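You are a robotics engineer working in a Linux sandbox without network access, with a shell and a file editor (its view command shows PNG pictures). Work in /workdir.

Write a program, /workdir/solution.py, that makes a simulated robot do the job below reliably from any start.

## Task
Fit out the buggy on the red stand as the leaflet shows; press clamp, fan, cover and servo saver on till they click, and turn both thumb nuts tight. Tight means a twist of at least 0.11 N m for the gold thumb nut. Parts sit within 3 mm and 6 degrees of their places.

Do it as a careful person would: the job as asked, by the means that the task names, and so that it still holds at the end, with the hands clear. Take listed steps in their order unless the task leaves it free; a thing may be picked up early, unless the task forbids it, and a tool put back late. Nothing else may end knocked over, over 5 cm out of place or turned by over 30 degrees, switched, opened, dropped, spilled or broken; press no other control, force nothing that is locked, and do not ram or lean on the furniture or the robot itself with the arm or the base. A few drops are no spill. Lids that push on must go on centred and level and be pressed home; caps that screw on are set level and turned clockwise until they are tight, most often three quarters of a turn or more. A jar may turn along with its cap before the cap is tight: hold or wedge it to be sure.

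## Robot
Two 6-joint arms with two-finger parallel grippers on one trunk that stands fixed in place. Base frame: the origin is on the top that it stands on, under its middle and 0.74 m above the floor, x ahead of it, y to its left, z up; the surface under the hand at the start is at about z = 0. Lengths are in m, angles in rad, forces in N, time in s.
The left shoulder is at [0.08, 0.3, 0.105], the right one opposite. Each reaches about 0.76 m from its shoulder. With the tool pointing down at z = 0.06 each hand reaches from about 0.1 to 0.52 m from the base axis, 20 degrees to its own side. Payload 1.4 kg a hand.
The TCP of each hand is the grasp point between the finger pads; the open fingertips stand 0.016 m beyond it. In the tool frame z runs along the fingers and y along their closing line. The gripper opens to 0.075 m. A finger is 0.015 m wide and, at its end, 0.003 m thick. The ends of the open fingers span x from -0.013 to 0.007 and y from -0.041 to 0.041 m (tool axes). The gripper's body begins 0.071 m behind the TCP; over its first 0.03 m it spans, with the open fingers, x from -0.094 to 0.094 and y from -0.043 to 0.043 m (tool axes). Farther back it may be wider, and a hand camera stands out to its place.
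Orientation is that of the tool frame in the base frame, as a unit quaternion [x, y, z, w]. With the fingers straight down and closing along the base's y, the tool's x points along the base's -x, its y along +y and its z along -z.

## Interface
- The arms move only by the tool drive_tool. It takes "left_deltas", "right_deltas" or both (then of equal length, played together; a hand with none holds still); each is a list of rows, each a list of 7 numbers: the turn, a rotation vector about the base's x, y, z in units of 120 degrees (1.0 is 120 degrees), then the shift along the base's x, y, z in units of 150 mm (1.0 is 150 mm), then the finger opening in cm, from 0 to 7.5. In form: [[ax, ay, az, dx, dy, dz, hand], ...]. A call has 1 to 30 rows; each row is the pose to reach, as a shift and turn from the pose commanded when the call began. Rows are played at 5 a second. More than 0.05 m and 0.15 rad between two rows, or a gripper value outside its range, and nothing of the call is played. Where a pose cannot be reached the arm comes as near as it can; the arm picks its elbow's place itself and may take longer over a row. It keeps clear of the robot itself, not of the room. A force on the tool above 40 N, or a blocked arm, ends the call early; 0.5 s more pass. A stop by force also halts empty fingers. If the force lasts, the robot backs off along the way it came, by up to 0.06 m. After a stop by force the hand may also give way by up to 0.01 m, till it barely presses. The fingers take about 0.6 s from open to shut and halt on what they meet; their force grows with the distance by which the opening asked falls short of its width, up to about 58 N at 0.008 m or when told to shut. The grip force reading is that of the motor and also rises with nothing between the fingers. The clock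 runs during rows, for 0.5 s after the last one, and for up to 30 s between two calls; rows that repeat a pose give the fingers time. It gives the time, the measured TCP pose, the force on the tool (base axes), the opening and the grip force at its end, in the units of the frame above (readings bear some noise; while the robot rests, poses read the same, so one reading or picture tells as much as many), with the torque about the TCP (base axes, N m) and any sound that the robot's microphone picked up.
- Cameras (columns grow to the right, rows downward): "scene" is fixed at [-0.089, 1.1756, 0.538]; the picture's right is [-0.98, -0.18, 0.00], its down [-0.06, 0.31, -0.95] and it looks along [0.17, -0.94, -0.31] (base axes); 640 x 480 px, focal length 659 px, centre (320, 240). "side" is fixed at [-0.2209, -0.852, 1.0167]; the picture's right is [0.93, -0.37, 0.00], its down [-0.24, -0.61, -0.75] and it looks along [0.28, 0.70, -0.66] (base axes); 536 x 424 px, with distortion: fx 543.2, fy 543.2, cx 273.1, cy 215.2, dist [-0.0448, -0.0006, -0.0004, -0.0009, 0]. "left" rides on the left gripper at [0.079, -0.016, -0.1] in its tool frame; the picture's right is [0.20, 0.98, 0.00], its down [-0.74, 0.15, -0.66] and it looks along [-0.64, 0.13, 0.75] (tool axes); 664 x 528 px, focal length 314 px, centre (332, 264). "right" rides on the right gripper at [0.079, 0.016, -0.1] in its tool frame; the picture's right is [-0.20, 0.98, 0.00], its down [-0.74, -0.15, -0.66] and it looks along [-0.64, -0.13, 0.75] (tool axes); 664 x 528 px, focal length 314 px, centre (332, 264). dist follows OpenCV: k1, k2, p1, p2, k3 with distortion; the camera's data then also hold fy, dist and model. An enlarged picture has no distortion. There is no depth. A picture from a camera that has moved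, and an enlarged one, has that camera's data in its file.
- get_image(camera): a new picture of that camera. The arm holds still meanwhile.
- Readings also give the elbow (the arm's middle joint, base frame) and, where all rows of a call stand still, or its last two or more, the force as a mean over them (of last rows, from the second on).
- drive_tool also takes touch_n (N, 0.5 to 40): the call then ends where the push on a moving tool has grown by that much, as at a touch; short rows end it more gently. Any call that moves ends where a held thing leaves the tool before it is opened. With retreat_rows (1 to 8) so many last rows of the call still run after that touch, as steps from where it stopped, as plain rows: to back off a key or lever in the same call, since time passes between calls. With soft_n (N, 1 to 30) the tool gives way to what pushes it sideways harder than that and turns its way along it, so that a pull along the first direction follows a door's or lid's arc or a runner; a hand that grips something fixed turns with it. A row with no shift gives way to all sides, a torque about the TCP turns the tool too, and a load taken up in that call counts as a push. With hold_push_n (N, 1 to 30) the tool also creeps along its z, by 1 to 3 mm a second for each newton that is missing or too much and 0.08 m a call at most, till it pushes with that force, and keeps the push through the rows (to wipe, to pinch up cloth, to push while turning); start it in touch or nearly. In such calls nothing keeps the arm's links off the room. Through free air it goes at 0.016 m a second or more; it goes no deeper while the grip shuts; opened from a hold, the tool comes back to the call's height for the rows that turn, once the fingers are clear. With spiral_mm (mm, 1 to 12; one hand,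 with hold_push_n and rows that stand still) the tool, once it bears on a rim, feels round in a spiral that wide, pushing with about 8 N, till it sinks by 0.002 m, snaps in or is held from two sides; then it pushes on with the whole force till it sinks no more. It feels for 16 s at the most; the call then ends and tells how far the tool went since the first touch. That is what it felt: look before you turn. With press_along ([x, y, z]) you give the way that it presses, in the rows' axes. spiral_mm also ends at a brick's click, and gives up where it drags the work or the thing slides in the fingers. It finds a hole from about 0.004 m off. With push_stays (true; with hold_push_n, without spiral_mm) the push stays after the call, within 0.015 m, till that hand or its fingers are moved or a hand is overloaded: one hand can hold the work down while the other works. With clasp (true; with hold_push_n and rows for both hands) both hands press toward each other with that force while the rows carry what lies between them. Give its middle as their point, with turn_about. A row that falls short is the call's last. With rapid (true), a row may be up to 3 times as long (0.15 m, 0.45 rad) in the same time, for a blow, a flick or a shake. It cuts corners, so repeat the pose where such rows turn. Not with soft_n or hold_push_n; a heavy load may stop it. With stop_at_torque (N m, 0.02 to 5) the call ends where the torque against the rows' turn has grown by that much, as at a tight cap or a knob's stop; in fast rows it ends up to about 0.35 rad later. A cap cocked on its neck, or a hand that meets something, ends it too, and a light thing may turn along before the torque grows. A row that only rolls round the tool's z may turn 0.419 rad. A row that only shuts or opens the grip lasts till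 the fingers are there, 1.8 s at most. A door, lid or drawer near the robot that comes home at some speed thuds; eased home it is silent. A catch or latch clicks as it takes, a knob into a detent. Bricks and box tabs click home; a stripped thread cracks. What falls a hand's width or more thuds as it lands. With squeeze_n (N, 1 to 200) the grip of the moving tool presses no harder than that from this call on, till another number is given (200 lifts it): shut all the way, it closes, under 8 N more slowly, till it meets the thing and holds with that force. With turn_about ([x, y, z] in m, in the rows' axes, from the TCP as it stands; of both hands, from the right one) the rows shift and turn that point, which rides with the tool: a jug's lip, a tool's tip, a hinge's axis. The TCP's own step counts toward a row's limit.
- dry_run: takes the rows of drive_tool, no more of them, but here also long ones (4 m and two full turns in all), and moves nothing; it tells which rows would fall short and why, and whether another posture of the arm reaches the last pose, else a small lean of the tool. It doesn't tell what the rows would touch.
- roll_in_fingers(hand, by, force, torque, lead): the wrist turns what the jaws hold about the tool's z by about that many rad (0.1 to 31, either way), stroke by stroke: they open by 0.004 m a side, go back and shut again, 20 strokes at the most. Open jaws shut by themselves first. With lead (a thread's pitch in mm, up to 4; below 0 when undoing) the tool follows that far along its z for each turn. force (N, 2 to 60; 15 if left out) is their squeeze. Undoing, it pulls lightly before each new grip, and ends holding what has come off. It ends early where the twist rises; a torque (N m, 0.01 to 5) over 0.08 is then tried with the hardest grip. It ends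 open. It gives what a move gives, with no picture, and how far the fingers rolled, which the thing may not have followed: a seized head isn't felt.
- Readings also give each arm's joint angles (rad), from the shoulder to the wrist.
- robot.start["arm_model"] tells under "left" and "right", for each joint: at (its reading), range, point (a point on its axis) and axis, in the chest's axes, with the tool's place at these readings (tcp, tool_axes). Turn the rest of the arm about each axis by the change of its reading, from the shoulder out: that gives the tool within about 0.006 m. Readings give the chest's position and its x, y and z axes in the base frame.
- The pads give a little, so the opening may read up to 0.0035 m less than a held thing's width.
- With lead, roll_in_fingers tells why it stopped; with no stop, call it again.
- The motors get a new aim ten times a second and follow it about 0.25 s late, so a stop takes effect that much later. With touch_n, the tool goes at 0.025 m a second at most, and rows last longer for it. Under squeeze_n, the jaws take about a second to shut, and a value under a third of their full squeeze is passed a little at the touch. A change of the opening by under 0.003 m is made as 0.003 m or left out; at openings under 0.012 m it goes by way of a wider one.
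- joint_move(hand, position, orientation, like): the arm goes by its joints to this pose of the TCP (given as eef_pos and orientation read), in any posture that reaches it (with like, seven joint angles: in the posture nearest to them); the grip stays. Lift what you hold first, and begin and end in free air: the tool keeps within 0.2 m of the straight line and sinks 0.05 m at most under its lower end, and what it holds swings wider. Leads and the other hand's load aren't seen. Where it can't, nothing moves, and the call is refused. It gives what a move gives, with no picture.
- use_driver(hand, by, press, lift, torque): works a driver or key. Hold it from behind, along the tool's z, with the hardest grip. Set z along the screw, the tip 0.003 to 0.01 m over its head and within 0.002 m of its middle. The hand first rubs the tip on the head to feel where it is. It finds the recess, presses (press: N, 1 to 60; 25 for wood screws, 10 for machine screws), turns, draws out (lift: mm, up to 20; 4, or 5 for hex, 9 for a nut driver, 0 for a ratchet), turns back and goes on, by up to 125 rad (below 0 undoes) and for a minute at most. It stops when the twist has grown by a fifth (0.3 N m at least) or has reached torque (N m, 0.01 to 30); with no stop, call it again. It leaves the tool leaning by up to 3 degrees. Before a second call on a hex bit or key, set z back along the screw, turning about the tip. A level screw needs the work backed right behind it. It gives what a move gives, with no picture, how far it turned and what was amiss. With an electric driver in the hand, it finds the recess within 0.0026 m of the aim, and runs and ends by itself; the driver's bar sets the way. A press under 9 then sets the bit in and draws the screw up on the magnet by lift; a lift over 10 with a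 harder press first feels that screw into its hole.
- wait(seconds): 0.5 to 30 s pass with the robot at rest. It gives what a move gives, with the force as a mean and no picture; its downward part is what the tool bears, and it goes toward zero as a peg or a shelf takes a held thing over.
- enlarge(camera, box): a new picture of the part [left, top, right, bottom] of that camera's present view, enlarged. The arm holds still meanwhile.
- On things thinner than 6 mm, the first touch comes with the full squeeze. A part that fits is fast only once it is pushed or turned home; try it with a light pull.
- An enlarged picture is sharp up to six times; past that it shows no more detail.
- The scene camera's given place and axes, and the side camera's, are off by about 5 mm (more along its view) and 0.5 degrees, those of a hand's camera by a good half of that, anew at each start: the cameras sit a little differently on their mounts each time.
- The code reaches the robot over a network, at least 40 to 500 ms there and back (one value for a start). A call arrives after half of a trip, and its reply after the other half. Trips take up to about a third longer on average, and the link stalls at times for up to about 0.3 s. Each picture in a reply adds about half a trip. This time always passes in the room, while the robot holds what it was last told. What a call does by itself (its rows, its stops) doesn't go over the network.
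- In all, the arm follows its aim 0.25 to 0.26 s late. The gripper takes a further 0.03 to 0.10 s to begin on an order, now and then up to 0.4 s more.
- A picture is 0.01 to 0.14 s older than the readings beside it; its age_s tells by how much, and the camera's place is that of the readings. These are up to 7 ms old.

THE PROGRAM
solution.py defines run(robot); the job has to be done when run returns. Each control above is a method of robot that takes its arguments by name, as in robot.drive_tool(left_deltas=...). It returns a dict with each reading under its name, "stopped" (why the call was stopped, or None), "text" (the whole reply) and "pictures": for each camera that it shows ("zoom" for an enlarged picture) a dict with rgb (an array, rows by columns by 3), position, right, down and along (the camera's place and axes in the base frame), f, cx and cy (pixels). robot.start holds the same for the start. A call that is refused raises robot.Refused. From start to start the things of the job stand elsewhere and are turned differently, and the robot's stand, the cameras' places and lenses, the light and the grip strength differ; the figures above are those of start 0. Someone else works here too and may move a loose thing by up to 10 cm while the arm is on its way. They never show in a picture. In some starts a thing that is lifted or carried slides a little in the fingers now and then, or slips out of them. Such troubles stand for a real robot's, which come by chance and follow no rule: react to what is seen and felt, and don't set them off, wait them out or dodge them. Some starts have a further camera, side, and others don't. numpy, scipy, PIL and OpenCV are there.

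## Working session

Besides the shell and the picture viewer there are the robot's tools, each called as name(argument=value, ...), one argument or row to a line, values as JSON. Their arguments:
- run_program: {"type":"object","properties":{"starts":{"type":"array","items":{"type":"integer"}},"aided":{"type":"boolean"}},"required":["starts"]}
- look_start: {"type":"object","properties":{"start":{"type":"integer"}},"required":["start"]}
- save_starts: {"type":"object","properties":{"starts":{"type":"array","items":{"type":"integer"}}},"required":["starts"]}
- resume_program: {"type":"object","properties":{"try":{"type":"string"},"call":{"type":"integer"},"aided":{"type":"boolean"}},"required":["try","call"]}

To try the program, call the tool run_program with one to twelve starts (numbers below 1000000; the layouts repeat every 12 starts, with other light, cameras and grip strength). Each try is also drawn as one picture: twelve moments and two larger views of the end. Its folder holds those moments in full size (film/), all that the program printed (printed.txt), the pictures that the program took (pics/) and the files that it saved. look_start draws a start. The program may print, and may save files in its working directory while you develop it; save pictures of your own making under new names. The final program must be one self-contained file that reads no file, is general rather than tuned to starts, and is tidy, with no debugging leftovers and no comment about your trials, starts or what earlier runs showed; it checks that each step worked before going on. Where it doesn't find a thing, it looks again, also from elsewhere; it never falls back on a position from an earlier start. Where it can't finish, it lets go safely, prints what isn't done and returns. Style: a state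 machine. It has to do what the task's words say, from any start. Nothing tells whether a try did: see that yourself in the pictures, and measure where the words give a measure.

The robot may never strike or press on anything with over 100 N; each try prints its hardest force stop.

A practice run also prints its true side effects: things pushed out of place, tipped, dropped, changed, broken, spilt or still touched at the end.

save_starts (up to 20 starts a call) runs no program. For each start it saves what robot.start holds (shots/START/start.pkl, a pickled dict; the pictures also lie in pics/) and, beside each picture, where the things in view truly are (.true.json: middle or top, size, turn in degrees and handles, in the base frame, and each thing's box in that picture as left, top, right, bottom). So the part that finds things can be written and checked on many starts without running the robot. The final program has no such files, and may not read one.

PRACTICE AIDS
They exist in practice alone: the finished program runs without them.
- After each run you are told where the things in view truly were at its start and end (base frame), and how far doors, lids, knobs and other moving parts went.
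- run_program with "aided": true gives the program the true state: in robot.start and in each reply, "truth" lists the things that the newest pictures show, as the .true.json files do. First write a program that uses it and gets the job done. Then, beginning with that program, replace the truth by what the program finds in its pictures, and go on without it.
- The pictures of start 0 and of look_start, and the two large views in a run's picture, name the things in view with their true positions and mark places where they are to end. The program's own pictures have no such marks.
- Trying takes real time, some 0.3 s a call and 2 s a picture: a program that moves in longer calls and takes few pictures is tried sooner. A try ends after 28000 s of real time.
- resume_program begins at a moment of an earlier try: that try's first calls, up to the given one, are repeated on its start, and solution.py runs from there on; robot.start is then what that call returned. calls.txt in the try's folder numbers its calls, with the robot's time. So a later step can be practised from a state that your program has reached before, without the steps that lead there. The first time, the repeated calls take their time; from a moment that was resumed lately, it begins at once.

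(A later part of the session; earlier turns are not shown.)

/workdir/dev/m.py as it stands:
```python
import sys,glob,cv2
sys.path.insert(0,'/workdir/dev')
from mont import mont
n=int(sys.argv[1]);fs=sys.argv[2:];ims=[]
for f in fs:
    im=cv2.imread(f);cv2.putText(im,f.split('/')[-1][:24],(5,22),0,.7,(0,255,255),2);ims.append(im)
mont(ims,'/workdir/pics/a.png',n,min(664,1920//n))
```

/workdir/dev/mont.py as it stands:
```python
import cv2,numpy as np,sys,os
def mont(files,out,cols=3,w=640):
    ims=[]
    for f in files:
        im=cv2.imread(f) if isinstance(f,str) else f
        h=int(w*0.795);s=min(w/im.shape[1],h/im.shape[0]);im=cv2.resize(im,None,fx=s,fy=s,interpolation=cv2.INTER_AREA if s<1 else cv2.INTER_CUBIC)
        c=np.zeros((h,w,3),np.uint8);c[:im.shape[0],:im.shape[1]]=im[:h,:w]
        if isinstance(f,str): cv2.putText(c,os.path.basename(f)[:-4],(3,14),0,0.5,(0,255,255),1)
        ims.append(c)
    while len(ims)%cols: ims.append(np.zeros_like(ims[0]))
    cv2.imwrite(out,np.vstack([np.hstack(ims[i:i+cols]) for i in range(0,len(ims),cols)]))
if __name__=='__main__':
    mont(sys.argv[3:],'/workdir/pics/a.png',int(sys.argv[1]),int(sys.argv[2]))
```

View /workdir/pics/a.png

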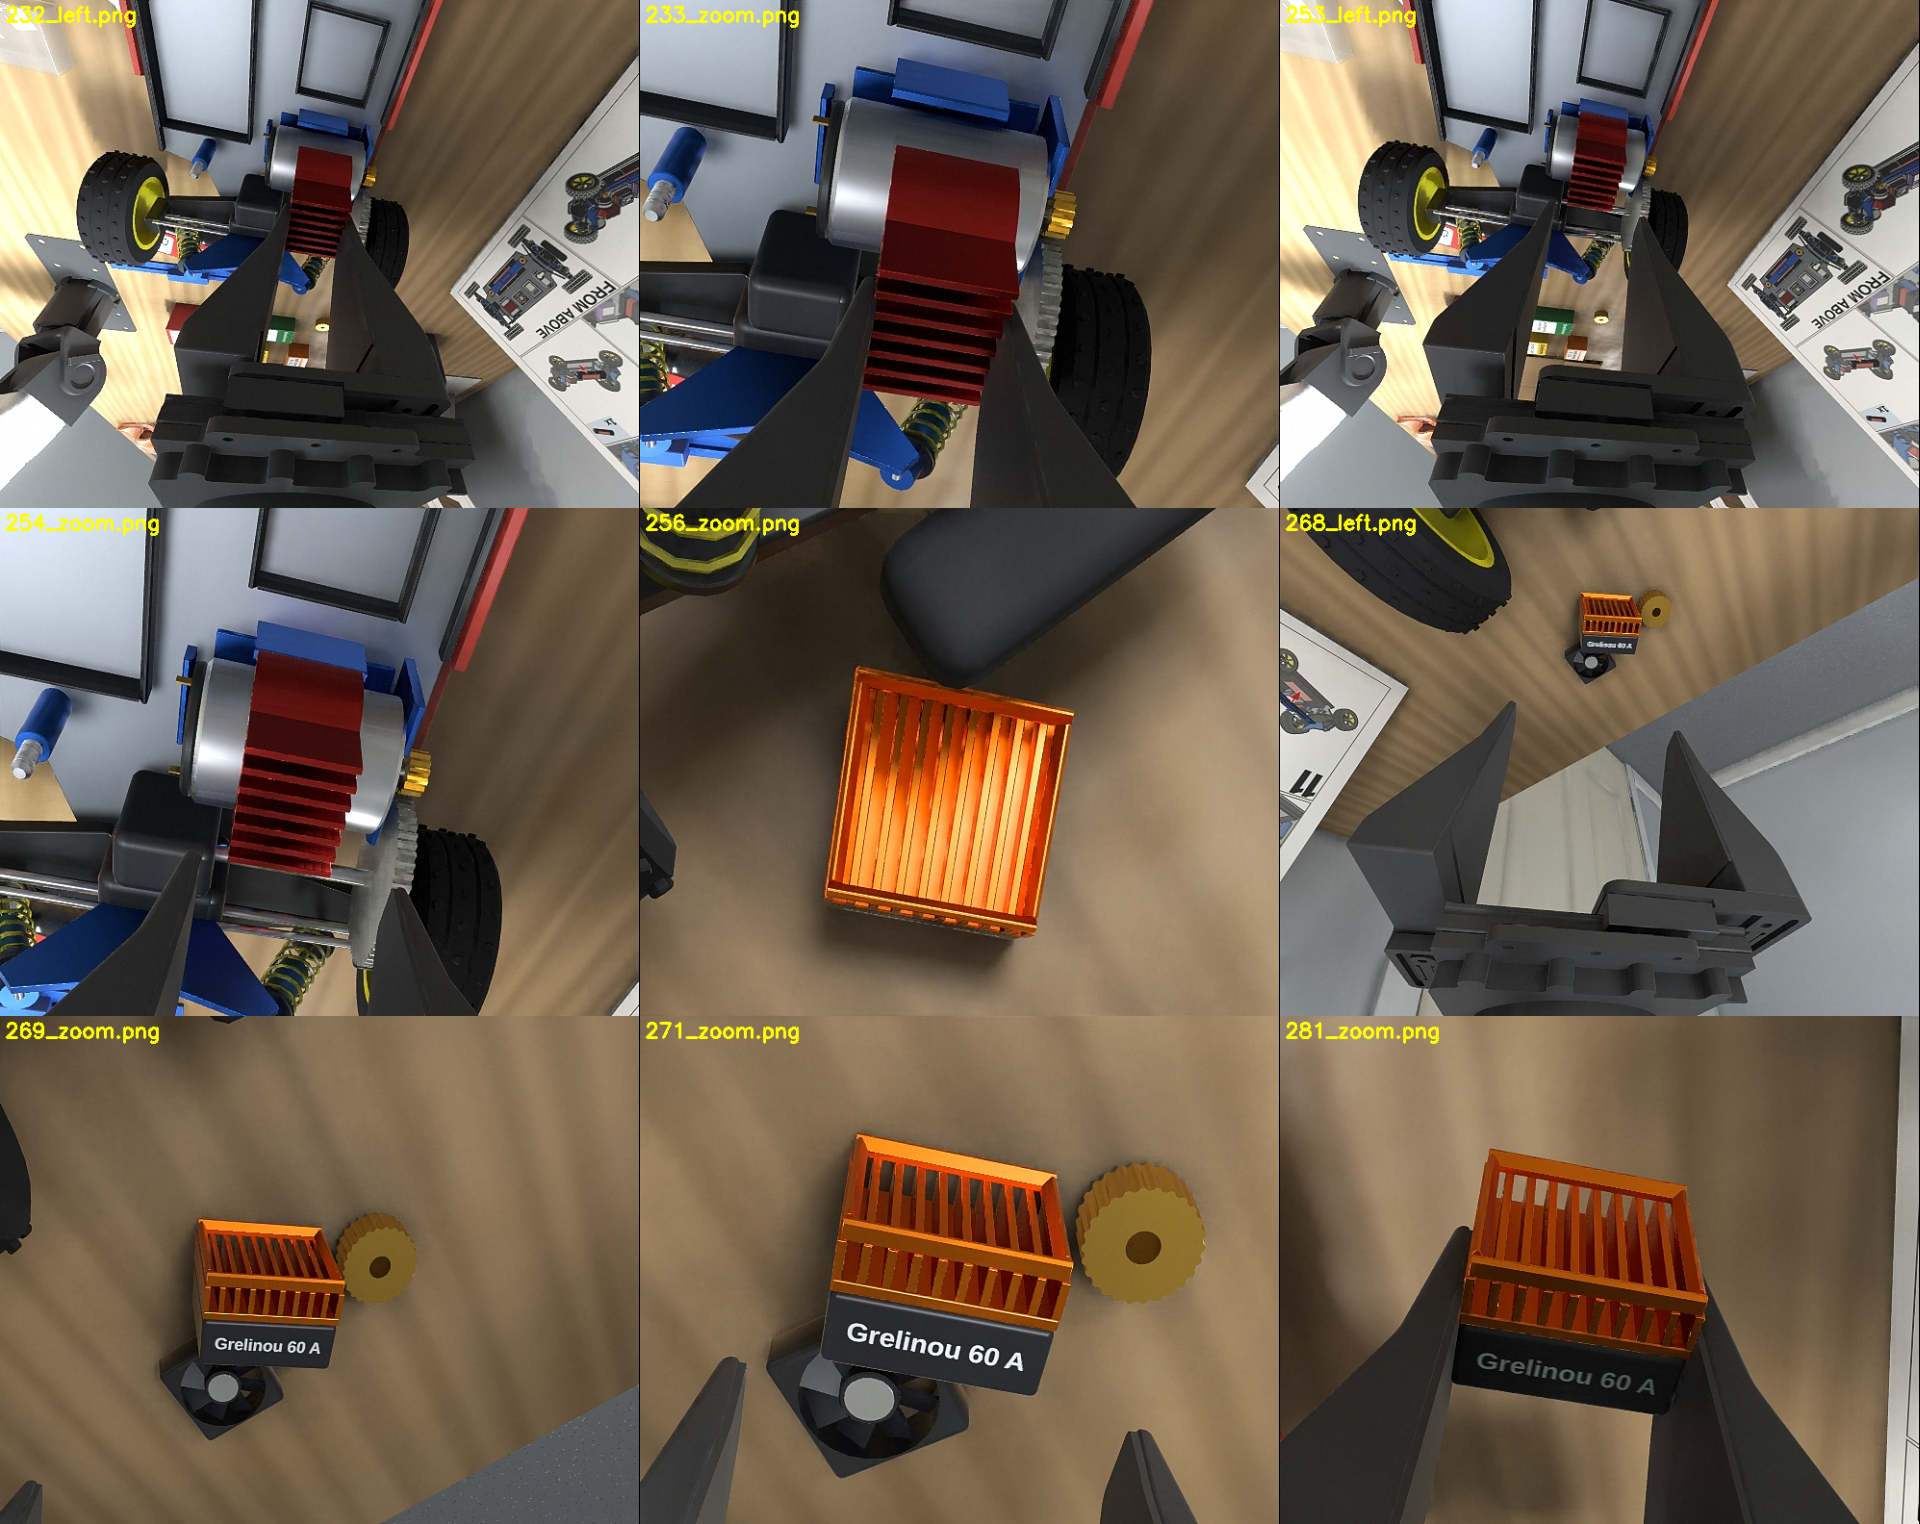

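```bash
cd /workdir; cat src/s9_handling.py
```

```text
from s8_sighting import *  # DEV
from devtruth import versus, nut_truth  # DEV

# ----------------------------------------------------------------------------------------------------------------------
# Handwork
# ----------------------------------------------------------------------------------------------------------------------
NUT_TWIST = 0.13     # N m; the stop goes by what the twist has beyond the joints' friction
NUT_SQUEEZE = 40     # N; with this grip the fingers slip on the knurl before the thread can strip


class Lost(Trouble):
    """A part is not where it was believed to be."""


class Hand:
    """What an arm does with parts."""

    def __init__(self, bench, arm):
        self.bench, self.arm = bench, arm

    @property
    def where(self):
        """The pose of the part in the hand."""
        return self.arm.tool() @ self.arm.held

    def go(self, tool, gap=None):
        self.bench.travel(self.arm, self.arm.solve(tool)[0], gap)

    def carry(self, poses, step=0.012, force=None, point=None):
        """Leads the part through some poses; at the last one it bears with a force on a point given in its own frame."""
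        point = apply(poses[-1], np.zeros(3) if point is None else point)
        self.arm.glide([where @ inv(self.arm.held) for where in poses], step, None, force, point)

    def hover(self, where, tolerance=0.0006):
        self.carry([where])
        self.arm.settle(where @ inv(self.arm.held), tolerance)

    # Taking and leaving

    def look_again(self, part, where):
        """Has a last look at a part, and one more for as long as it is not quite where it was."""
        arm, part.where = self.arm, where
        for _ in range(3):
            sight, before = arm.look([zoom_on(arm, corners_round(part.kind, part.where))]), part.middle
            fit = fit_part(self.bench, sight, part, [0.006, 0.006, 0.001, 0.006, 0.006, 0.1], 0.05)
            if fit.points < 40:
                return
            part.where = sight.camera @ fit.where if fit.score > 0.3 else part.where
            if fit.score <= 0.3 or norm((part.where - where)[:3, 3]) > 0.02:
                break
            if norm(part.middle - before) < 0.006:
                return
        raise Lost(f'the {part.kind.name} is not where it was')

    def grab(self, part, hold):
        """Closes the fingers on a part."""
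        arm, kind = self.arm, part.kind
        self.go(shifted(hold.tool, hold.open_way[-1]), hold.gap)
        self.look_again(part, hold.where)
        versus(part, part.where)  # DEV
        tool = part.where @ hold.grasp
        near = shifted(tool, unit(hold.open_way[0]) * min(0.01, norm(hold.open_way[0])))
        arm.glide([shifted(tool, offset) for offset in hold.open_way[::-1]] + [near])
        arm.settle(near, 0.001, 2)
        arm.glide([tool], 0.003)
        arm.settle(tool, 0.001, 2)
        miss = (inv(tool) @ arm.tool())[:3, 3]
        if norm(miss) > 0.005:
            note('miss', miss * 1000, arm.reading('force'))  # DEV
            raise Trouble(f'the fingers do not get round the {kind.name}')
        arm.set_grip(0)
        note('grip', miss * 1000, arm.gap * 1000, hold.width * 1000, arm.reading('gripper_force'), arm.reading('force'))  # DEV
        if not self.grips(hold):
            self.leave(hold.gap, hold.open_way)
            raise Lost(f'the fingers did not close on the {kind.name} as they should')
        arm.load, arm.held = part, shifted(inv(hold.grasp), -miss * (1, 0, 1))

    def lift(self, hold):
        tool = self.arm.tool()
        self.arm.glide([shifted(tool, offset) for offset in hold.loaded_way], 0.008)
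        note('lifted', self.arm.gap * 1000, self.arm.reading('force'), (self.arm.tool() - tool)[:3, 3] * 1000 - hold.loaded_way[-1] * 1000)  # DEV

    def grips(self, hold):
        return abs(self.arm.gap + 0.0007 - hold.width) < 0.003

    def check_load(self, sight=None):
        """Finds how the part sits in the fingers; tells whether it could be made out."""
        arm = self.arm
        if arm.gap < 0.003:
            raise Lost(f'the {arm.load.kind.name} has left the fingers')
        fit = fit_load(self.bench, sight or arm.look([zoom_on(arm, corners_round(arm.load.kind, self.where))]))
        if fit.score > 0.4:
            arm.held = arm.mount @ fit.where
        return fit.score > 0.5

    def has_slid(self, hold):
        slip = self.arm.held @ hold.grasp
        return norm(apply(slip, TIP) - TIP) > 0.007 or norm(turn_of(slip[:3, :3])) > 10 * DEG

    def leave(self, gap, way):
        """Opens the fingers and draws the hand back."""
        arm = self.arm
        arm.load = None
        arm.glide([arm.tool()])
        arm.set_grip(gap)
        tool = arm.tool()
        arm.glide([shifted(tool, offset) for offset in way], 0.008)

    def back_off(self):
        """Draws the hand, and what it holds, into free air."""
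        arm, space = self.arm, self.bench.space(self.arm)
        if space.all(arm.q[None])[0] < 0.008:
            tool, load = arm.tool(), apply(arm.held, skin(arm.load.kind)) if arm.load else finger_cloud(arm.gap, FINGER_EDGES)
            way = way_out(space, tool, arm.gap, load)[1] or [unit(Z - tool[:3, 2]) * 0.03]
            arm.glide([shifted(tool, offset) for offset in way], 0.006)

    def let_go(self, gap):
        self.arm.load = None
        self.arm.set_grip(max(self.arm.gap, gap))
        self.back_off()

    def land(self, where, beyond=0.004):
        """Lowers the part to a pose and some way beyond; tells how far above that pose it comes to rest."""
        self.hover(shifted(where, Z * 0.003))
        self.carry([shifted(where, -Z * beyond)], 0.0015)
        return (self.where - where)[2, 3]

    def put_down(self, hold):
        part = self.arm.load
        self.go(shifted(hold.tool, hold.loaded_way[-1]))
        self.check_load()
        self.carry([shifted(hold.where, offset) for offset in hold.loaded_way[::-1]])
        self.land(hold.where)
        part.where = resting(part.kind, self.where)
        note('put down', *self.off(hold.where))  # DEV
        self.leave(hold.gap, hold.open_way)

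    # Raking

    def rake(self, sweep):
        """Pushes a part along with the strap, bit by bit for as long as it yields, and comes back the same way."""
        arm, part = self.arm, sweep.pushed
        sight = arm.look([None, zoom_on(arm, corners_round(STRAP, self.where))])
        self.check_load(sight)
        world = fit_buggy(self.bench, sight)
        start = sweep.where if world is None else world @ sweep.where
        way = [shifted(start, offset) for offset in sweep.loaded_way]
        self.carry(way[::-1], 0.008)
        self.hover(start, 0.001)
        for offset in along([sweep.shift], 0.025):
            self.carry([shifted(start, offset)], 0.006, unit(offset) * 0.5 * part.kind.weight, apply(inv(start), part.middle))
            note('raked', offset * 1000, *self.off(shifted(start, offset)))  # DEV
            if (shifted(start, offset) - self.where)[:3, 3] @ unit(offset) > 0.012:
                break
        part.where = shifted(part.where, unit(sweep.shift) * max((self.where - start)[:3, 3] @ unit(sweep.shift) - RAKE_GAP, 0))
        self.carry([start, *way], 0.01)

    # Seating

    def sight_seat(self, seat):
        """Looks at the part in the hand and at its seat; gives the seat as the arm has it."""
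        arm, kind = self.arm, self.arm.load.kind
        sight = arm.look([None, zoom_on(arm, np.vstack([corners_round(kind, where) for where in (seat, self.where)]))])
        self.check_load(sight)
        world = fit_buggy(self.bench, sight)
        if world is None:
            raise Trouble('the buggy is not where it was')
        arm.load.where = sight.tool @ arm.held
        versus(arm.load, arm.load.where)  # DEV
        for base in self.bench.parts:
            if base.kind.name == kind.base:
                fit = fit_part(self.bench, sight, base, [0.0005, 0.0005, 0.0003, 0.005, 0.005, 0.015])
                base.where = sight.camera @ fit.where if fit.score > 0.5 else base.where
                versus(base, base.where)  # DEV
                seat = base.where @ inv(base.seat) @ seat
        return world @ seat

    def approach(self, hold, wary):
        """Brings the part over its seat; gives the seat as the arm has it. If wary, a part that has slid is not seated."""
        kind = self.arm.load.kind
        self.go(shifted(hold.tool, hold.loaded_way[-1]))
        if (not self.check_load() or self.has_slid(hold)) and wary:
            raise Trouble(f'the {kind.name} does not sit well in the fingers')
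        self.carry([shifted(hold.where, offset) for offset in hold.loaded_way[:0:-1] + [Z * (kind.entry + 0.007)]])
        seat = self.sight_seat(hold.where)
        self.hover(shifted(seat, Z * (kind.entry + 0.004)), 0.001)
        return seat

    def seat(self, hold, wary):
        """Puts the part in its place and presses it on if it has to click; the fingers stay on it."""
        kind = self.arm.load.kind
        way_in = {MOTOR: self.lay_in, CLAMP: self.clip_on, SAVER: self.slip_on, STRAP: self.slip_on, NUT: self.slip_on}
        seat = self.approach(hold, wary)
        for _ in range(3):
            clicks = self.arm.link.clicks
            with contextlib.suppress(Stopped):
                if way_in.get(kind, self.slide_in)(seat) and (kind.button is None or self.press(clicks)):
                    return
            if self.arm.link.clicks > clicks and kind.button is not None or not self.comes_off():
                return
            self.carry([shifted(self.where, Z * 0.003), shifted(seat, Z * (kind.entry + 0.007))], 0.004)
            seat = self.sight_seat(hold.where)
        raise Trouble(f'the {kind.name} does not go into its place')

    def lay_in(self, seat):
        """Lowers the motor behind its front plate, and then along that plate past the stop at its rear."""
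        ahead = seat[:3, 0]
        self.hover(shifted(seat, Z * (MOTOR.entry + 0.003) - ahead * 0.0025), 0.001)
        self.carry([shifted(seat, Z * 0.014 - ahead * 0.0025)], 0.002)
        note('behind', *self.off(seat))  # DEV
        for height, down in ((0.014, 0), (MOTOR.drop, 1)):
            self.carry([shifted(seat, Z * height + ahead * 0.0015)], 0.0012, ahead * 1.4 - Z * down)
            note('along', *self.off(seat))  # DEV
        self.carry([shifted(seat, Z * MOTOR.drop + ahead * 0.0007)], 0.0012)
        note('laid', *self.off(seat))  # DEV
        return (self.where - seat)[2, 3] < MOTOR.drop + 0.0028

    def clip_on(self, seat):
        height = self.land(shifted(seat, Z * CLAMP.rim), 0.006)
        note('laid', *self.off(seat))  # DEV
        return height < 0.006

    def slip_on(self, seat):
        """Taps the part on its studs, each time where its holes are the most likely to meet them, till it sinks.

        The first tap is meant to miss. It tells how high the studs are, and so how far the camera was out along its view.
        Where the part sinks only a little, it is on the edge of a hole, and the next taps stay close by.
        """
        kind, tool = self.arm.load.kind, self.arm.tool()
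        guesses = self.bench.random.standard_t(5, (700, 3)) * (0.0013, 0.0013, 0.004 * (kind is STRAP))
        chances, bias = np.ones(len(guesses)), np.zeros(3)

        def nearness(aim):
            return np.exp(-(norm((guesses - aim) * (1, 1, 0.08 * (kind is STRAP))) / 0.0011) ** 2)

        view, neighbours = (tool @ self.arm.mount - seat)[:3, 3], nearness(guesses[:, None])
        rise = self.tap(seat, np.r_[unit(inv(seat)[:2, :3] @ tool[:3, 1]) * 0.0038, 0])[1]
        seat = shifted(seat, np.clip(rise, -0.0035, 0.0035) * np.r_[0.6 * view[:2] / view[2], 1])
        for _ in range(18):
            aim = guesses[(neighbours @ chances).argmax()] - bias
            tried, rise = self.tap(seat, aim)
            if rise > -0.0009:
                seat = shifted(seat, Z * 0.5 * rise)
                chances *= 1 - 0.75 * nearness(tried)
            elif self.sink(seat, max(kind.rim - 0.005, 0)) < 0.7 * kind.rim:
                return kind is not STRAP or self.sink(seat, 0) < 0.003
            else:
                chances *= 0.2 + nearness(tried) ** 0.4 * (1 - 0.7 * nearness(tried) ** 3)
            bias += 0.35 * (tried - aim - bias)
        return False

    def tap(self, seat, aim):
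        """Sets the part on its studs at an (x, y, yaw); gives the one at which it rests, and how far above their tops."""
        rim = self.arm.load.kind.rim
        top = seat @ flat(*aim[:2], rim, aim[2])
        above = shifted(top, Z * 0.003)
        self.carry([shifted(self.where, Z * max(0, (above - self.where)[2, 3])), above, top], 0.0015)
        note('tap', aim * 1000)  # DEV
        height = self.sink(seat, rim - 0.001)
        here = inv(seat) @ self.where
        return np.r_[here[:2, 3], yaw_of(here)], height - rim

    def sink(self, seat, height):
        """Pushes the part straight down toward a height over its seat; gives the height that it gets to."""
        here = inv(seat) @ self.where
        self.carry([seat @ flat(*here[:2, 3], height, yaw_of(here))] * 2, 0.002, -Z * 3.5)
        note('   sink', height * 1000, *self.off(seat))  # DEV
        return (self.where - seat)[2, 3]

    def off(self, seat):  # DEV
        return np.r_[(self.where - seat)[:3, 3] * 1000, turn_of((self.where @ inv(seat))[:3, :3]) / DEG], self.arm.reading('force')  # DEV

    def slide_in(self, seat):
        """Sets the part on the rim of its tray, dips one corner into it, slides that home and brings the rest down."""
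        kind = self.arm.load.kind
        way = np.r_[np.sign(inv(seat)[:2, :3] @ self.arm.tool()[:3, 0] + 0.01 * np.array([1, -1])) * (kind.corner != 0), 0]
        low = np.r_[kind.corner, 0] * way
        onward, push = seat[:3, :3] @ way, 1.8 + 0.4 * kind.weight
        start = shifted(seat, Z * kind.rim - onward * (0.0024 + 0.0002 * kind.weight))
        rim = self.land(start)
        note('rim', *self.off(seat))  # DEV
        angles = 0.0015 / np.clip(np.abs(kind.corner), 0.0143, 0.0344) * np.sign(low[:2])
        dip = pose(turn([-angles[1], angles[0], 0]))
        self.carry([shifted(start, Z * rim) @ dip], 0.003, -Z * 3, low)
        note('dip', *self.off(seat))  # DEV
        home = shifted(seat, onward * 0.0007 + Z * rim)
        self.carry([shifted(home, Z * kind.rim) @ dip], 0.001, onward * push - Z * 2, low)
        note('slid', *self.off(seat))  # DEV
        self.carry([shifted(home, Z * (kind.rim - 0.002)), home], 0.002, onward * push - Z * 4)
        note('level', *self.off(seat))  # DEV
        self.carry([shifted(seat, Z * rim)], 0.001, -Z * 4)
        note('down', *self.off(seat))  # DEV
        return kind.button is not None or (self.where - seat)[2, 3] - rim < 0.4 * kind.rim

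    def press(self, clicks):
        """Pushes the part straight down, harder and harder; tells whether it has clicked."""
        where, button, link = self.where, self.arm.load.kind.button, self.arm.link
        for force in range(9, 50, 6):
            if link.clicks > clicks or self.arm.reading('force')[2] > 28:
                break
            self.carry([where] * 2, 0.001, -Z * force, button * (1, 1, 0))
            note('press', force, *self.off(where))  # DEV
        self.carry([where] * 2, 0.001)
        return link.clicks > clicks

    def comes_off(self):
        """Tries the part with a pull that is too light to lift the buggy."""
        where = self.where
        self.carry([shifted(where, Z * 0.007)], 0.002)
        note('pull', *self.off(where))  # DEV
        if (self.where - where)[2, 3] > 0.0025:
            return True
        self.carry([where], 0.002)
        return False

    # Tightening

    def tighten(self, arc):
        """Turns a nut stroke by stroke, till the twist has ended two strokes on end."""
        arm, stops = self.arm, 0
        self.go(shifted(arc[0], Z * 0.035), NUT_GAP)
        world = fit_buggy(self.bench, arm.look([None, FAR_HALF]))
        arc = arc if world is None else world @ arc
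        arm.glide([arc[0]], 0.008)
        for stroke in range(450 // len(arc)):
            arm.settle(arc[0], 0.001, 2)
            starting = stroke * len(arc) < 50
            arm.set_grip(0, 12 if starting else NUT_SQUEEZE)
            if abs(arm.gap - 0.019) > 0.003:
                raise Lost('the thumb nut is not on its stud')
            stops = stops + 1 if self.meets_twist(arc, 2 * starting) else 0
            reached = apart(arc, arm.tool())[1].argmin()
            note('stroke', stroke, stops, reached, arm.reading('wrist_torque'), nut_truth(arc))  # DEV
            arm.set_grip(NUT_GAP)
            if stops == 2:
                break
            arm.follow(arm.solve(arc[reached::-1])[0])
        arm.glide([shifted(arm.tool(), Z * 0.04)], 0.008)
        return stops == 2

    def meets_twist(self, arc, push):
        way = self.arm.solve(arc[1:])[0]
        try:
            self.arm.follow(way, push=self.arm.bearing(way[len(way) // 2], -Z * push), stop_at_torque=NUT_TWIST)
        except Stopped as stop:
            if 'torque' not in str(stop):
                raise
            return True
        return False
```

```bash
cd /workdir; P=runs/043_start82/pics; python dev/m.py 3 $P/296_zoom.png $P/299_left.png $P/300_zoom.png $P/302_zoom.png $P/309_zoom.png $P/318_zoom.png $P/328_left.png $P/331_zoom.png $P/342_left.png
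```

```text
(no output)
```

View /workdir/pics/a.png

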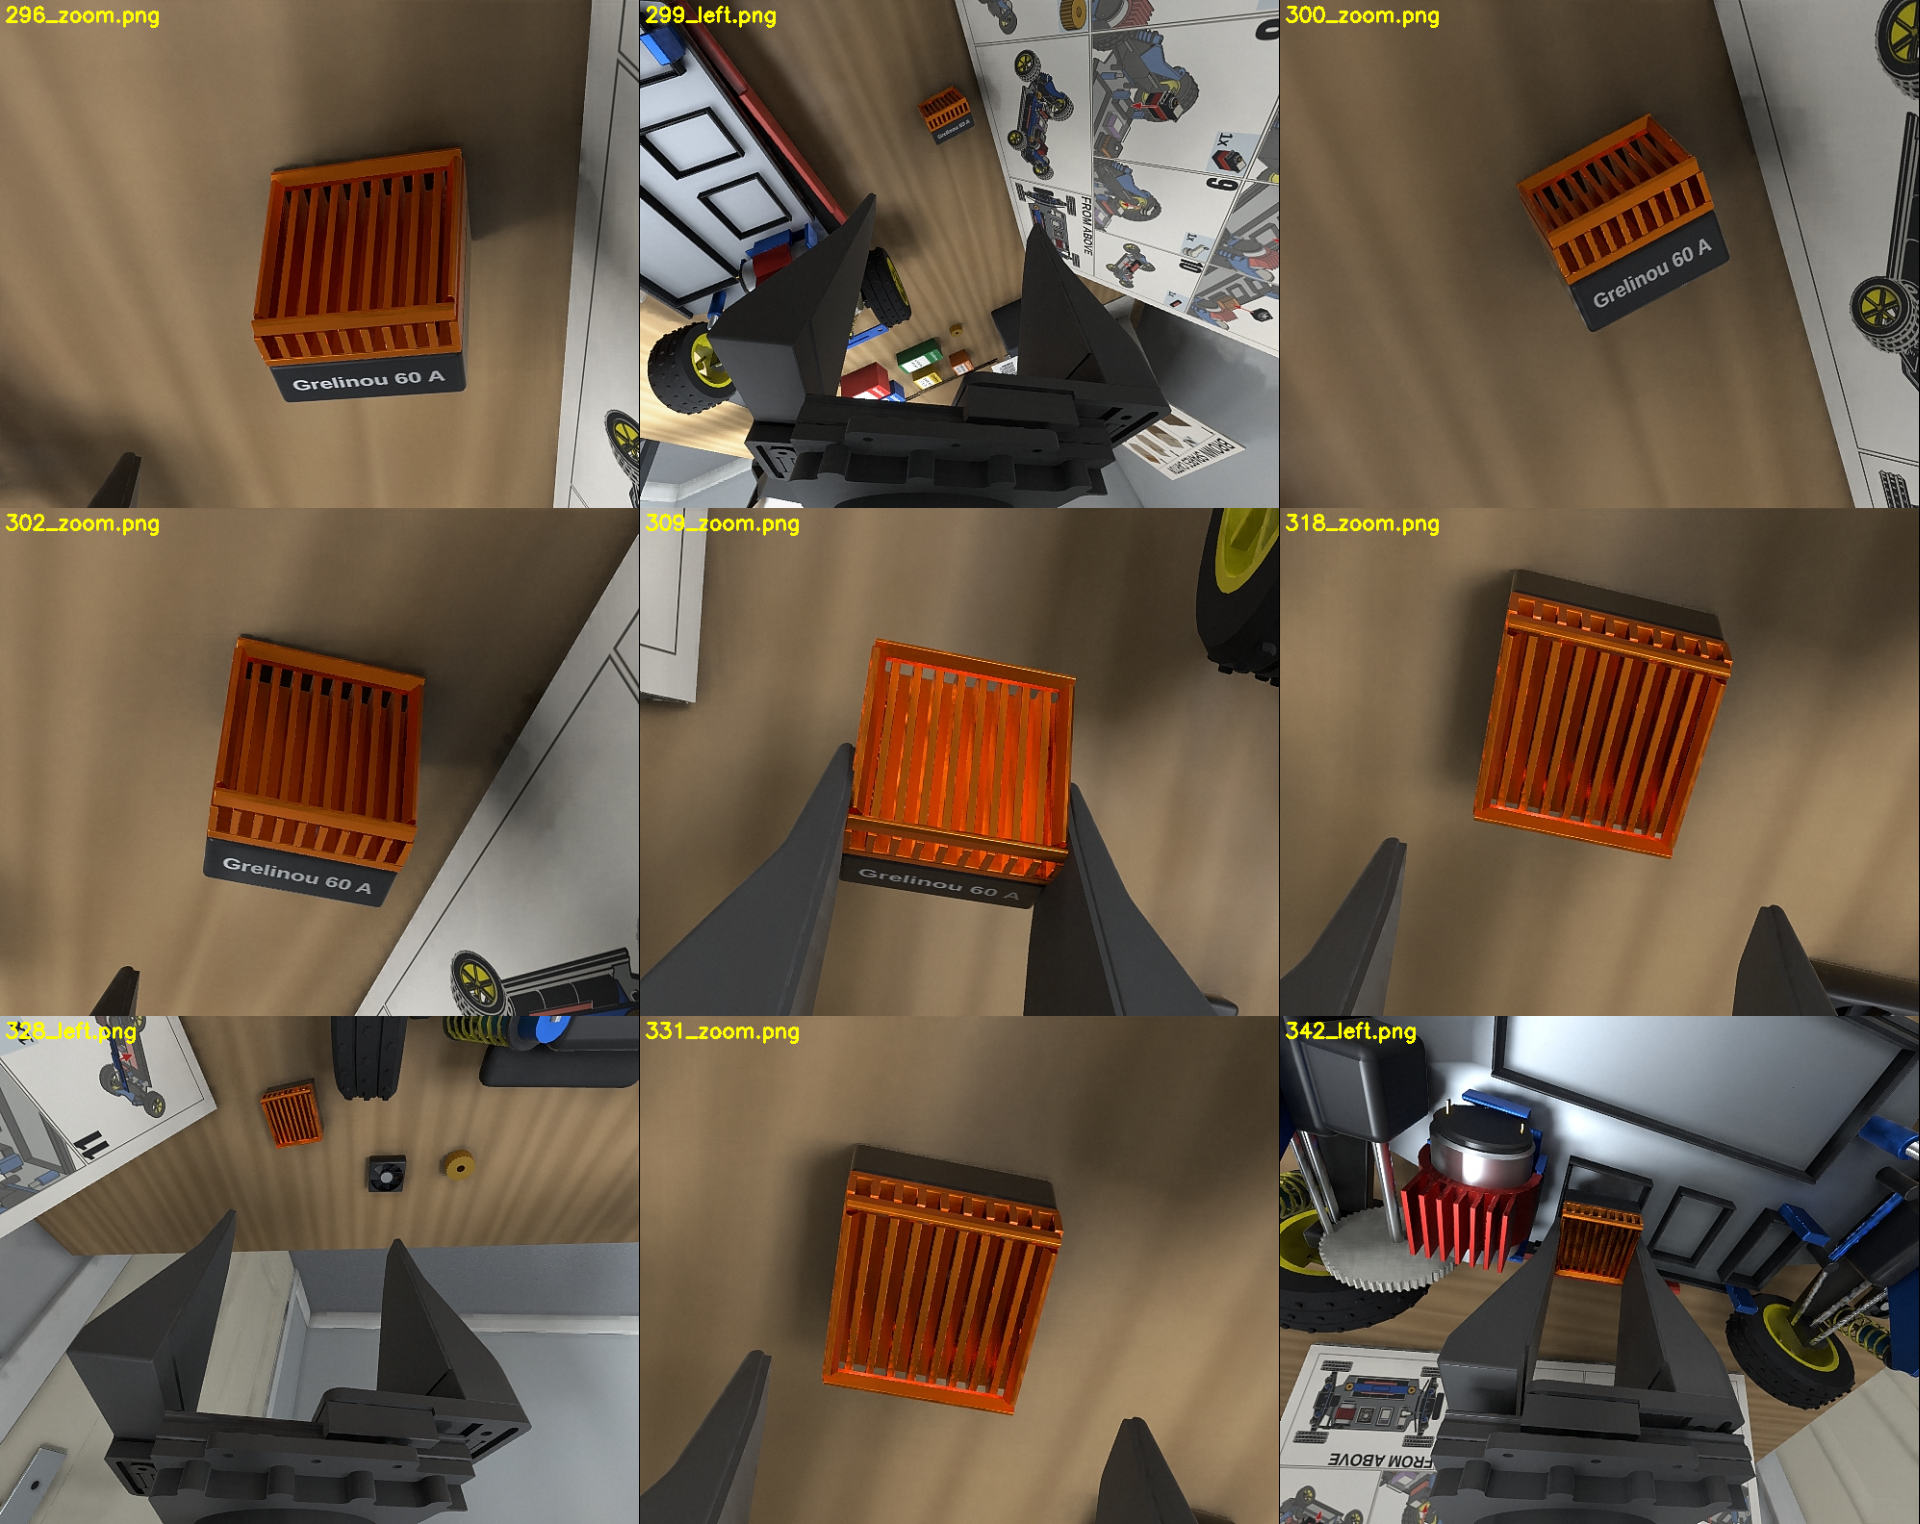

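```bash
cd /workdir; P=runs/043_start82/film; python -c "
import cv2
a=[cv2.imread('$P/'+f) for f in ('07_404s.png','08_508s.png','09_636s.png')]
print([x.shape for x in a])
"; python dev/m.py 2 $P/07_404s.png $P/08_508s.png $P/09_636s.png $P/11_958s.png; cat src/s5_planning.py
```

```text
[(400, 640, 3), (400, 640, 3), (400, 640, 3)]
from s3_models import *  # DEV
from s4_vision import *  # DEV

# ----------------------------------------------------------------------------------------------------------------------
# Room for the arms
# ----------------------------------------------------------------------------------------------------------------------
def distance_to(things, points, reach=FIELD_REACH):
    """Distance of points from the nearest of some (shape, pose) pairs, up to reach."""
    columns = np.ascontiguousarray(points.reshape(-1, 3).T)
    distance = np.full(columns.shape[1], reach)
    places, lows, highs = map(np.array, zip(*[(where, shape.low, shape.high) for shape, where in things]))
    middles = np.einsum('kij,kj->ki', places[:, :3, :3], lows + highs) / 2 + places[:, :3, 3]
    halves = np.einsum('kij,kj->ki', np.abs(places[:, :3, :3]), highs - lows) / 2 + reach
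    for k in np.nonzero(((middles + halves > columns.min(1)) & (middles - halves < columns.max(1))).all(1))[0]:
        near = np.nonzero((np.abs(columns - middles[k, :, None]) < halves[k, :, None]).all(0))[0]
        if len(near):
            local = places[k, :3, :3].T @ (columns.take(near, 1) - places[k, :3, 3:])
            distance[near] = np.minimum(distance[near], things[k][0].distance(local))
    return distance.reshape(points.shape[:-1])


def placed(frames, spheres):
    """Spheres given in a frame, for each of a stack of such frames."""
    centres = apply(frames, spheres[:, :3])
    return np.concatenate([centres, np.broadcast_to(spheres[:, 3:], centres.shape[:-1] + (1,))], -1)


def sphere_gap(a, b):
    """The least gap between many spheres and some others, for each of a stack; gaps over 0.1 are not told apart."""
    a = np.ascontiguousarray(np.swapaxes(a, -1, -2), np.float32)
    if b.ndim == 2:
        stack = (*range(a.ndim - 2), -1)
        outside = np.maximum(a[..., :3, :].min(stack) - b[:, :3], b[:, :3] - a[..., :3, :].max(stack))
        b = b[norm(np.maximum(outside, 0)) < 0.2]
    b = np.float32(b)
    squares = -2 * b[..., :3] @ a[..., :3, :] + (a[..., :3, :] ** 2).sum(-2, keepdims=True) + norm(b[..., :3])[..., None] ** 2
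    return ((np.sqrt(np.abs(squares)) - b[..., 3:]).min(-2, initial=1) - a[..., 3, :]).min(-1)


def finger_cloud(gap, points=FINGER_POINTS):
    one = points + Y * gap / 2
    return np.vstack([one, one * (1, -1, 1)])


@functools.lru_cache(maxsize=40)
def finger_spheres(gap):
    rows = [((0, 2, 12), (0, 6, -14), 9), ((-14, 4, -2), (-24, 6, -14), 9), ((-4, 10, -28), (-34, 10, -28), 15),
            ((-6, 14, -54), (-80, 14, -60), 20)]
    one = np.vstack([beads(*row) for row in rows]) + (0, gap / 2, 0, 0)
    return np.vstack([one, one * (1, -1, 1, 1)])


def arm_spheres(hand, frames, gap):
    """Spheres round the links, the palm and the fingers."""
    links = [placed(frames[k], spheres) for k, spheres in LINK_SPHERES]
    return links + [placed(frames[6], palm_spheres(hand)), placed(frames[6], finger_spheres(gap))]


def own_room(hand, q, gap):
    """How far a posture is from those that the robot refuses, as it keeps well off its own body."""
    frames = link_frames(hand, q)
    upper, _, wrist, _, palm, _ = arm_spheres(hand, frames, 0)
    fingers = placed(frames[6], np.pad(finger_cloud(gap, FINGER_EDGES), ((0, 0), (0, 1))))
    spheres = np.concatenate([wrist - (0, 0, 0, 0.011), palm - (0, 0, 0, 0.005), fingers + (0, 0, 0, 0.001)], -2)
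    return np.minimum((distance_to(KEEP_OUT, spheres[..., :3]) - spheres[..., 3]).min(-1),
                      sphere_gap(spheres, np.concatenate([upper, placed(frames[0], SHOULDER)], -2)))


class Space:
    """Tells how much room an arm has in given postures, with its fingers and what they hold."""

    def __init__(self, arm, things, other, gap, load=None):
        self.arm, self.things, self.other, self.gap, self.outline = arm, things, other, gap, FINGER_POINTS
        self.load = None if load is None else np.c_[load, np.zeros(len(load))]

    def room(self, spheres):
        distance = distance_to(self.things, spheres[..., :3])
        distance[distance > 0.99 * FIELD_REACH] = 1
        return (np.minimum(distance, spheres[..., 2]) - spheres[..., 3]).min(-1)

    def body(self, q, frames=None):
        """Room round the arm up to the palm; the links are known less well and count as thicker."""
        frames = frames or self.arm.frames(q)
        upper, fore, wrist, neck, palm, fingers = arm_spheres(self.arm.hand, frames, self.gap)
        ahead = ((frames[4] - frames[0])[..., :3, 3] * frames[0][..., :3, 0]).sum(-1)
        links, outer = np.concatenate([fore, wrist, neck], -2), np.concatenate([palm, fingers], -2)
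        gaps = [self.room(palm), self.room(links) - 0.006, self.room(upper[..., 2:, :]) - 0.006,
                1.5 * (own_room(self.arm.hand, q, self.gap) - self.arm.shyness), sphere_gap(outer, upper),
                sphere_gap(outer, fore) - 0.004, sphere_gap(np.concatenate([upper, links, outer], -2), self.other) - 0.02,
                ahead - 0.03]
        return np.min(gaps, 0)

    def fingers(self, tools, gap=None, things=None):
        """Room round the fingers themselves, the table left aside."""
        cloud = finger_cloud(self.gap if gap is None else gap, self.outline)
        return distance_to(self.things if things is None else things, apply(tools, cloud), 0.02).min(-1)

    def all(self, q):
        """Room for travelling."""
        frames = self.arm.frames(q)
        room = np.minimum(self.body(q, frames), self.room(placed(frames[6], finger_spheres(self.gap))) + 0.003)
        if self.load is not None:
            load = placed(frames[6], self.load)
            links = np.concatenate([placed(frames[k], spheres) for k, spheres in LINK_SPHERES[:2]], -2)
            room = np.min([room, self.room(load), sphere_gap(load, self.other) - 0.01, sphere_gap(load, links)], 0)
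        return room

    def clear_way(self, a, b, ends, margin):
        """Whether the straight way between two postures is free; near the ends of the trip less room will do."""
        q = np.linspace(a, b, int(joint_span(b - a) / 0.012) + 2)
        need = np.min([np.minimum(margin, room - 0.001 + 0.2 * joint_span(q - end)) for end, room in ends], 0)
        return all((self.all(q[k::4]) >= need[k::4]).all() for k in (2, 0, 1, 3) if len(q) > k)

    def route(self, start, goal):
        """Postures that lead from start to goal with as much room as is easily had; None if there is no way."""
        ends = list(zip((start, goal), self.all(np.array([start, goal]))))
        if self.clear_way(start, goal, ends, 0.022):
            return [start, goal]
        for margin, tries in ((0.022, 150), (0.014, 250), (0.008, 800)):
            way = self.joined([self.climbs(q, ends, margin) for q in (start, goal)], ends, margin, tries)
            if way:
                return self.shortened(way, ends, margin)
        return None

    def climbs(self, q, ends, margin):
        """The ways from a posture straight up to several heights, as far as they are free."""
        ways = [[q]]
        for higher, reach in zip(*self.arm.solve(pose(p=Z * [[0.03], [0.07], [0.12]]) @ self.arm.tool(q))):
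            if reach < 0.01 or not self.clear_way(ways[-1][-1], higher, ends, margin):
                break
            ways.append(ways[-1] + [higher])
        return ways

    def joined(self, trees, ends, margin, tries):
        """Grows two trees of ways till they meet."""
        for out, back in sorted(itertools.product(*trees), key=lambda pair: len(pair[0] + pair[1])):
            if self.clear_way(out[-1], back[-1], ends, margin):
                return out + back[::-1]
        (start, _), (goal, _) = ends
        random = np.random.default_rng(tries)
        for count in range(tries):
            grown, other = trees[count % 2], trees[1 - count % 2]
            centre = grown[random.integers(len(grown))][-1] if count % 3 else start + random.random() * (goal - start)
            aim = centre + (0, -0.15, 0, 0, 0, 0) + random.normal(size=6) * random.uniform(0.05, 0.3 + count / 600)
            aim = np.clip(aim, LOWER + 0.02, UPPER - 0.02)
            branch = min(grown, key=lambda path: joint_span(path[-1] - aim))
            if self.all(aim[None])[0] < margin or not self.clear_way(branch[-1], aim, ends, margin):
                continue
            grown.append(branch + [aim])
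            for path in sorted(other, key=lambda path: joint_span(path[-1] - aim))[:2]:
                if self.clear_way(aim, path[-1], ends, margin):
                    way = grown[-1] + path[::-1]
                    return way[::-1] if count % 2 else way
        return None

    def careful_route(self, start, goal, risks):
        """Like a route, but it keeps the load level and takes it where `risks` of the postures are low."""
        ends, random = list(zip((start, goal), self.all(np.array([start, goal])))), np.random.default_rng(0)
        tools = between(*self.arm.tool(np.array([start, goal])), random.random(2500))
        tools[:, :3, :3] = rot(2, random.normal(0, 1.2, len(tools))) @ tools[:, :3, :3]
        tools[:, :2, 3] += random.normal(0, 0.13, (len(tools), 2)) * random.random((len(tools), 1)) ** 0.5
        tools[:, 2, 3] += 0.05 + 0.13 * random.random(len(tools)) ** 2 - apply(tools, self.load[:, :3])[..., 2].min(1)
        q, reach = self.arm.solve(tools)
        q = q[reach > 0.05][:1000]
        climbs = [way[-1] for end in (start, goal) for way in self.climbs(end, ends, 0.02)[1:]]
        way = self.cheapest_way(np.vstack([start, goal, *climbs, q[self.all(q) > 0.02]]), ends, risks, 2)
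        if way is None:
            return None
        stops = [a + share * (b - a) for a, b in zip(way, way[1:]) for share in (0, 1 / 3, 2 / 3)]
        return self.cheapest_way(np.vstack([start, goal, *stops[1:]]), ends, risks, 8, len(stops)) or way

    def cheapest_way(self, nodes, ends, risks, samples, neighbours=14):
        """The least risky free way from the first posture to the second over some others."""
        spans = joint_span(nodes[:, None] - nodes)
        ranks = spans.argsort(1).argsort(1)
        ranks[:2] //= 4
        a, b = np.nonzero(np.triu(np.minimum(ranks, ranks.T) <= neighbours, 1))
        shares = (np.arange(samples)[:, None, None] + 0.5) / samples
        costs, free = np.zeros_like(spans), {}
        costs[a, b] = 0.08 + spans[a, b] * np.mean([risks(q) for q in nodes[a] + shares * (nodes[b] - nodes[a])], 0)
        for _ in range(60):
            onward, path = csgraph.dijkstra(csr_matrix(costs), False, 1, True)[1], [0]
            while onward[path[-1]] >= 0:
                path.append(onward[path[-1]])
            legs = [tuple(sorted(leg)) for leg in zip(path, path[1:])]
            for leg in set(legs) - set(free):
                free[leg] = self.clear_way(*nodes[list(leg)], ends, 0.018)
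                costs[leg] *= free[leg]
            if all(map(free.get, legs)):
                return list(nodes[path]) if legs else None
        return None

    def shortened(self, way, ends, margin):
        short = [way[0]]
        while len(way) > 1:
            k = next(k for k in range(len(way) - 1, 0, -1) if k == 1 or self.clear_way(way[0], way[k], ends, margin))
            way = way[k:]
            short.append(way[0])
        return short


def joint_span(change):
    """About how far the hand travels for a change of the joints."""
    return norm(change * (0.45, 0.45, 0.35, 0.27, 0.18, 0.12))
```

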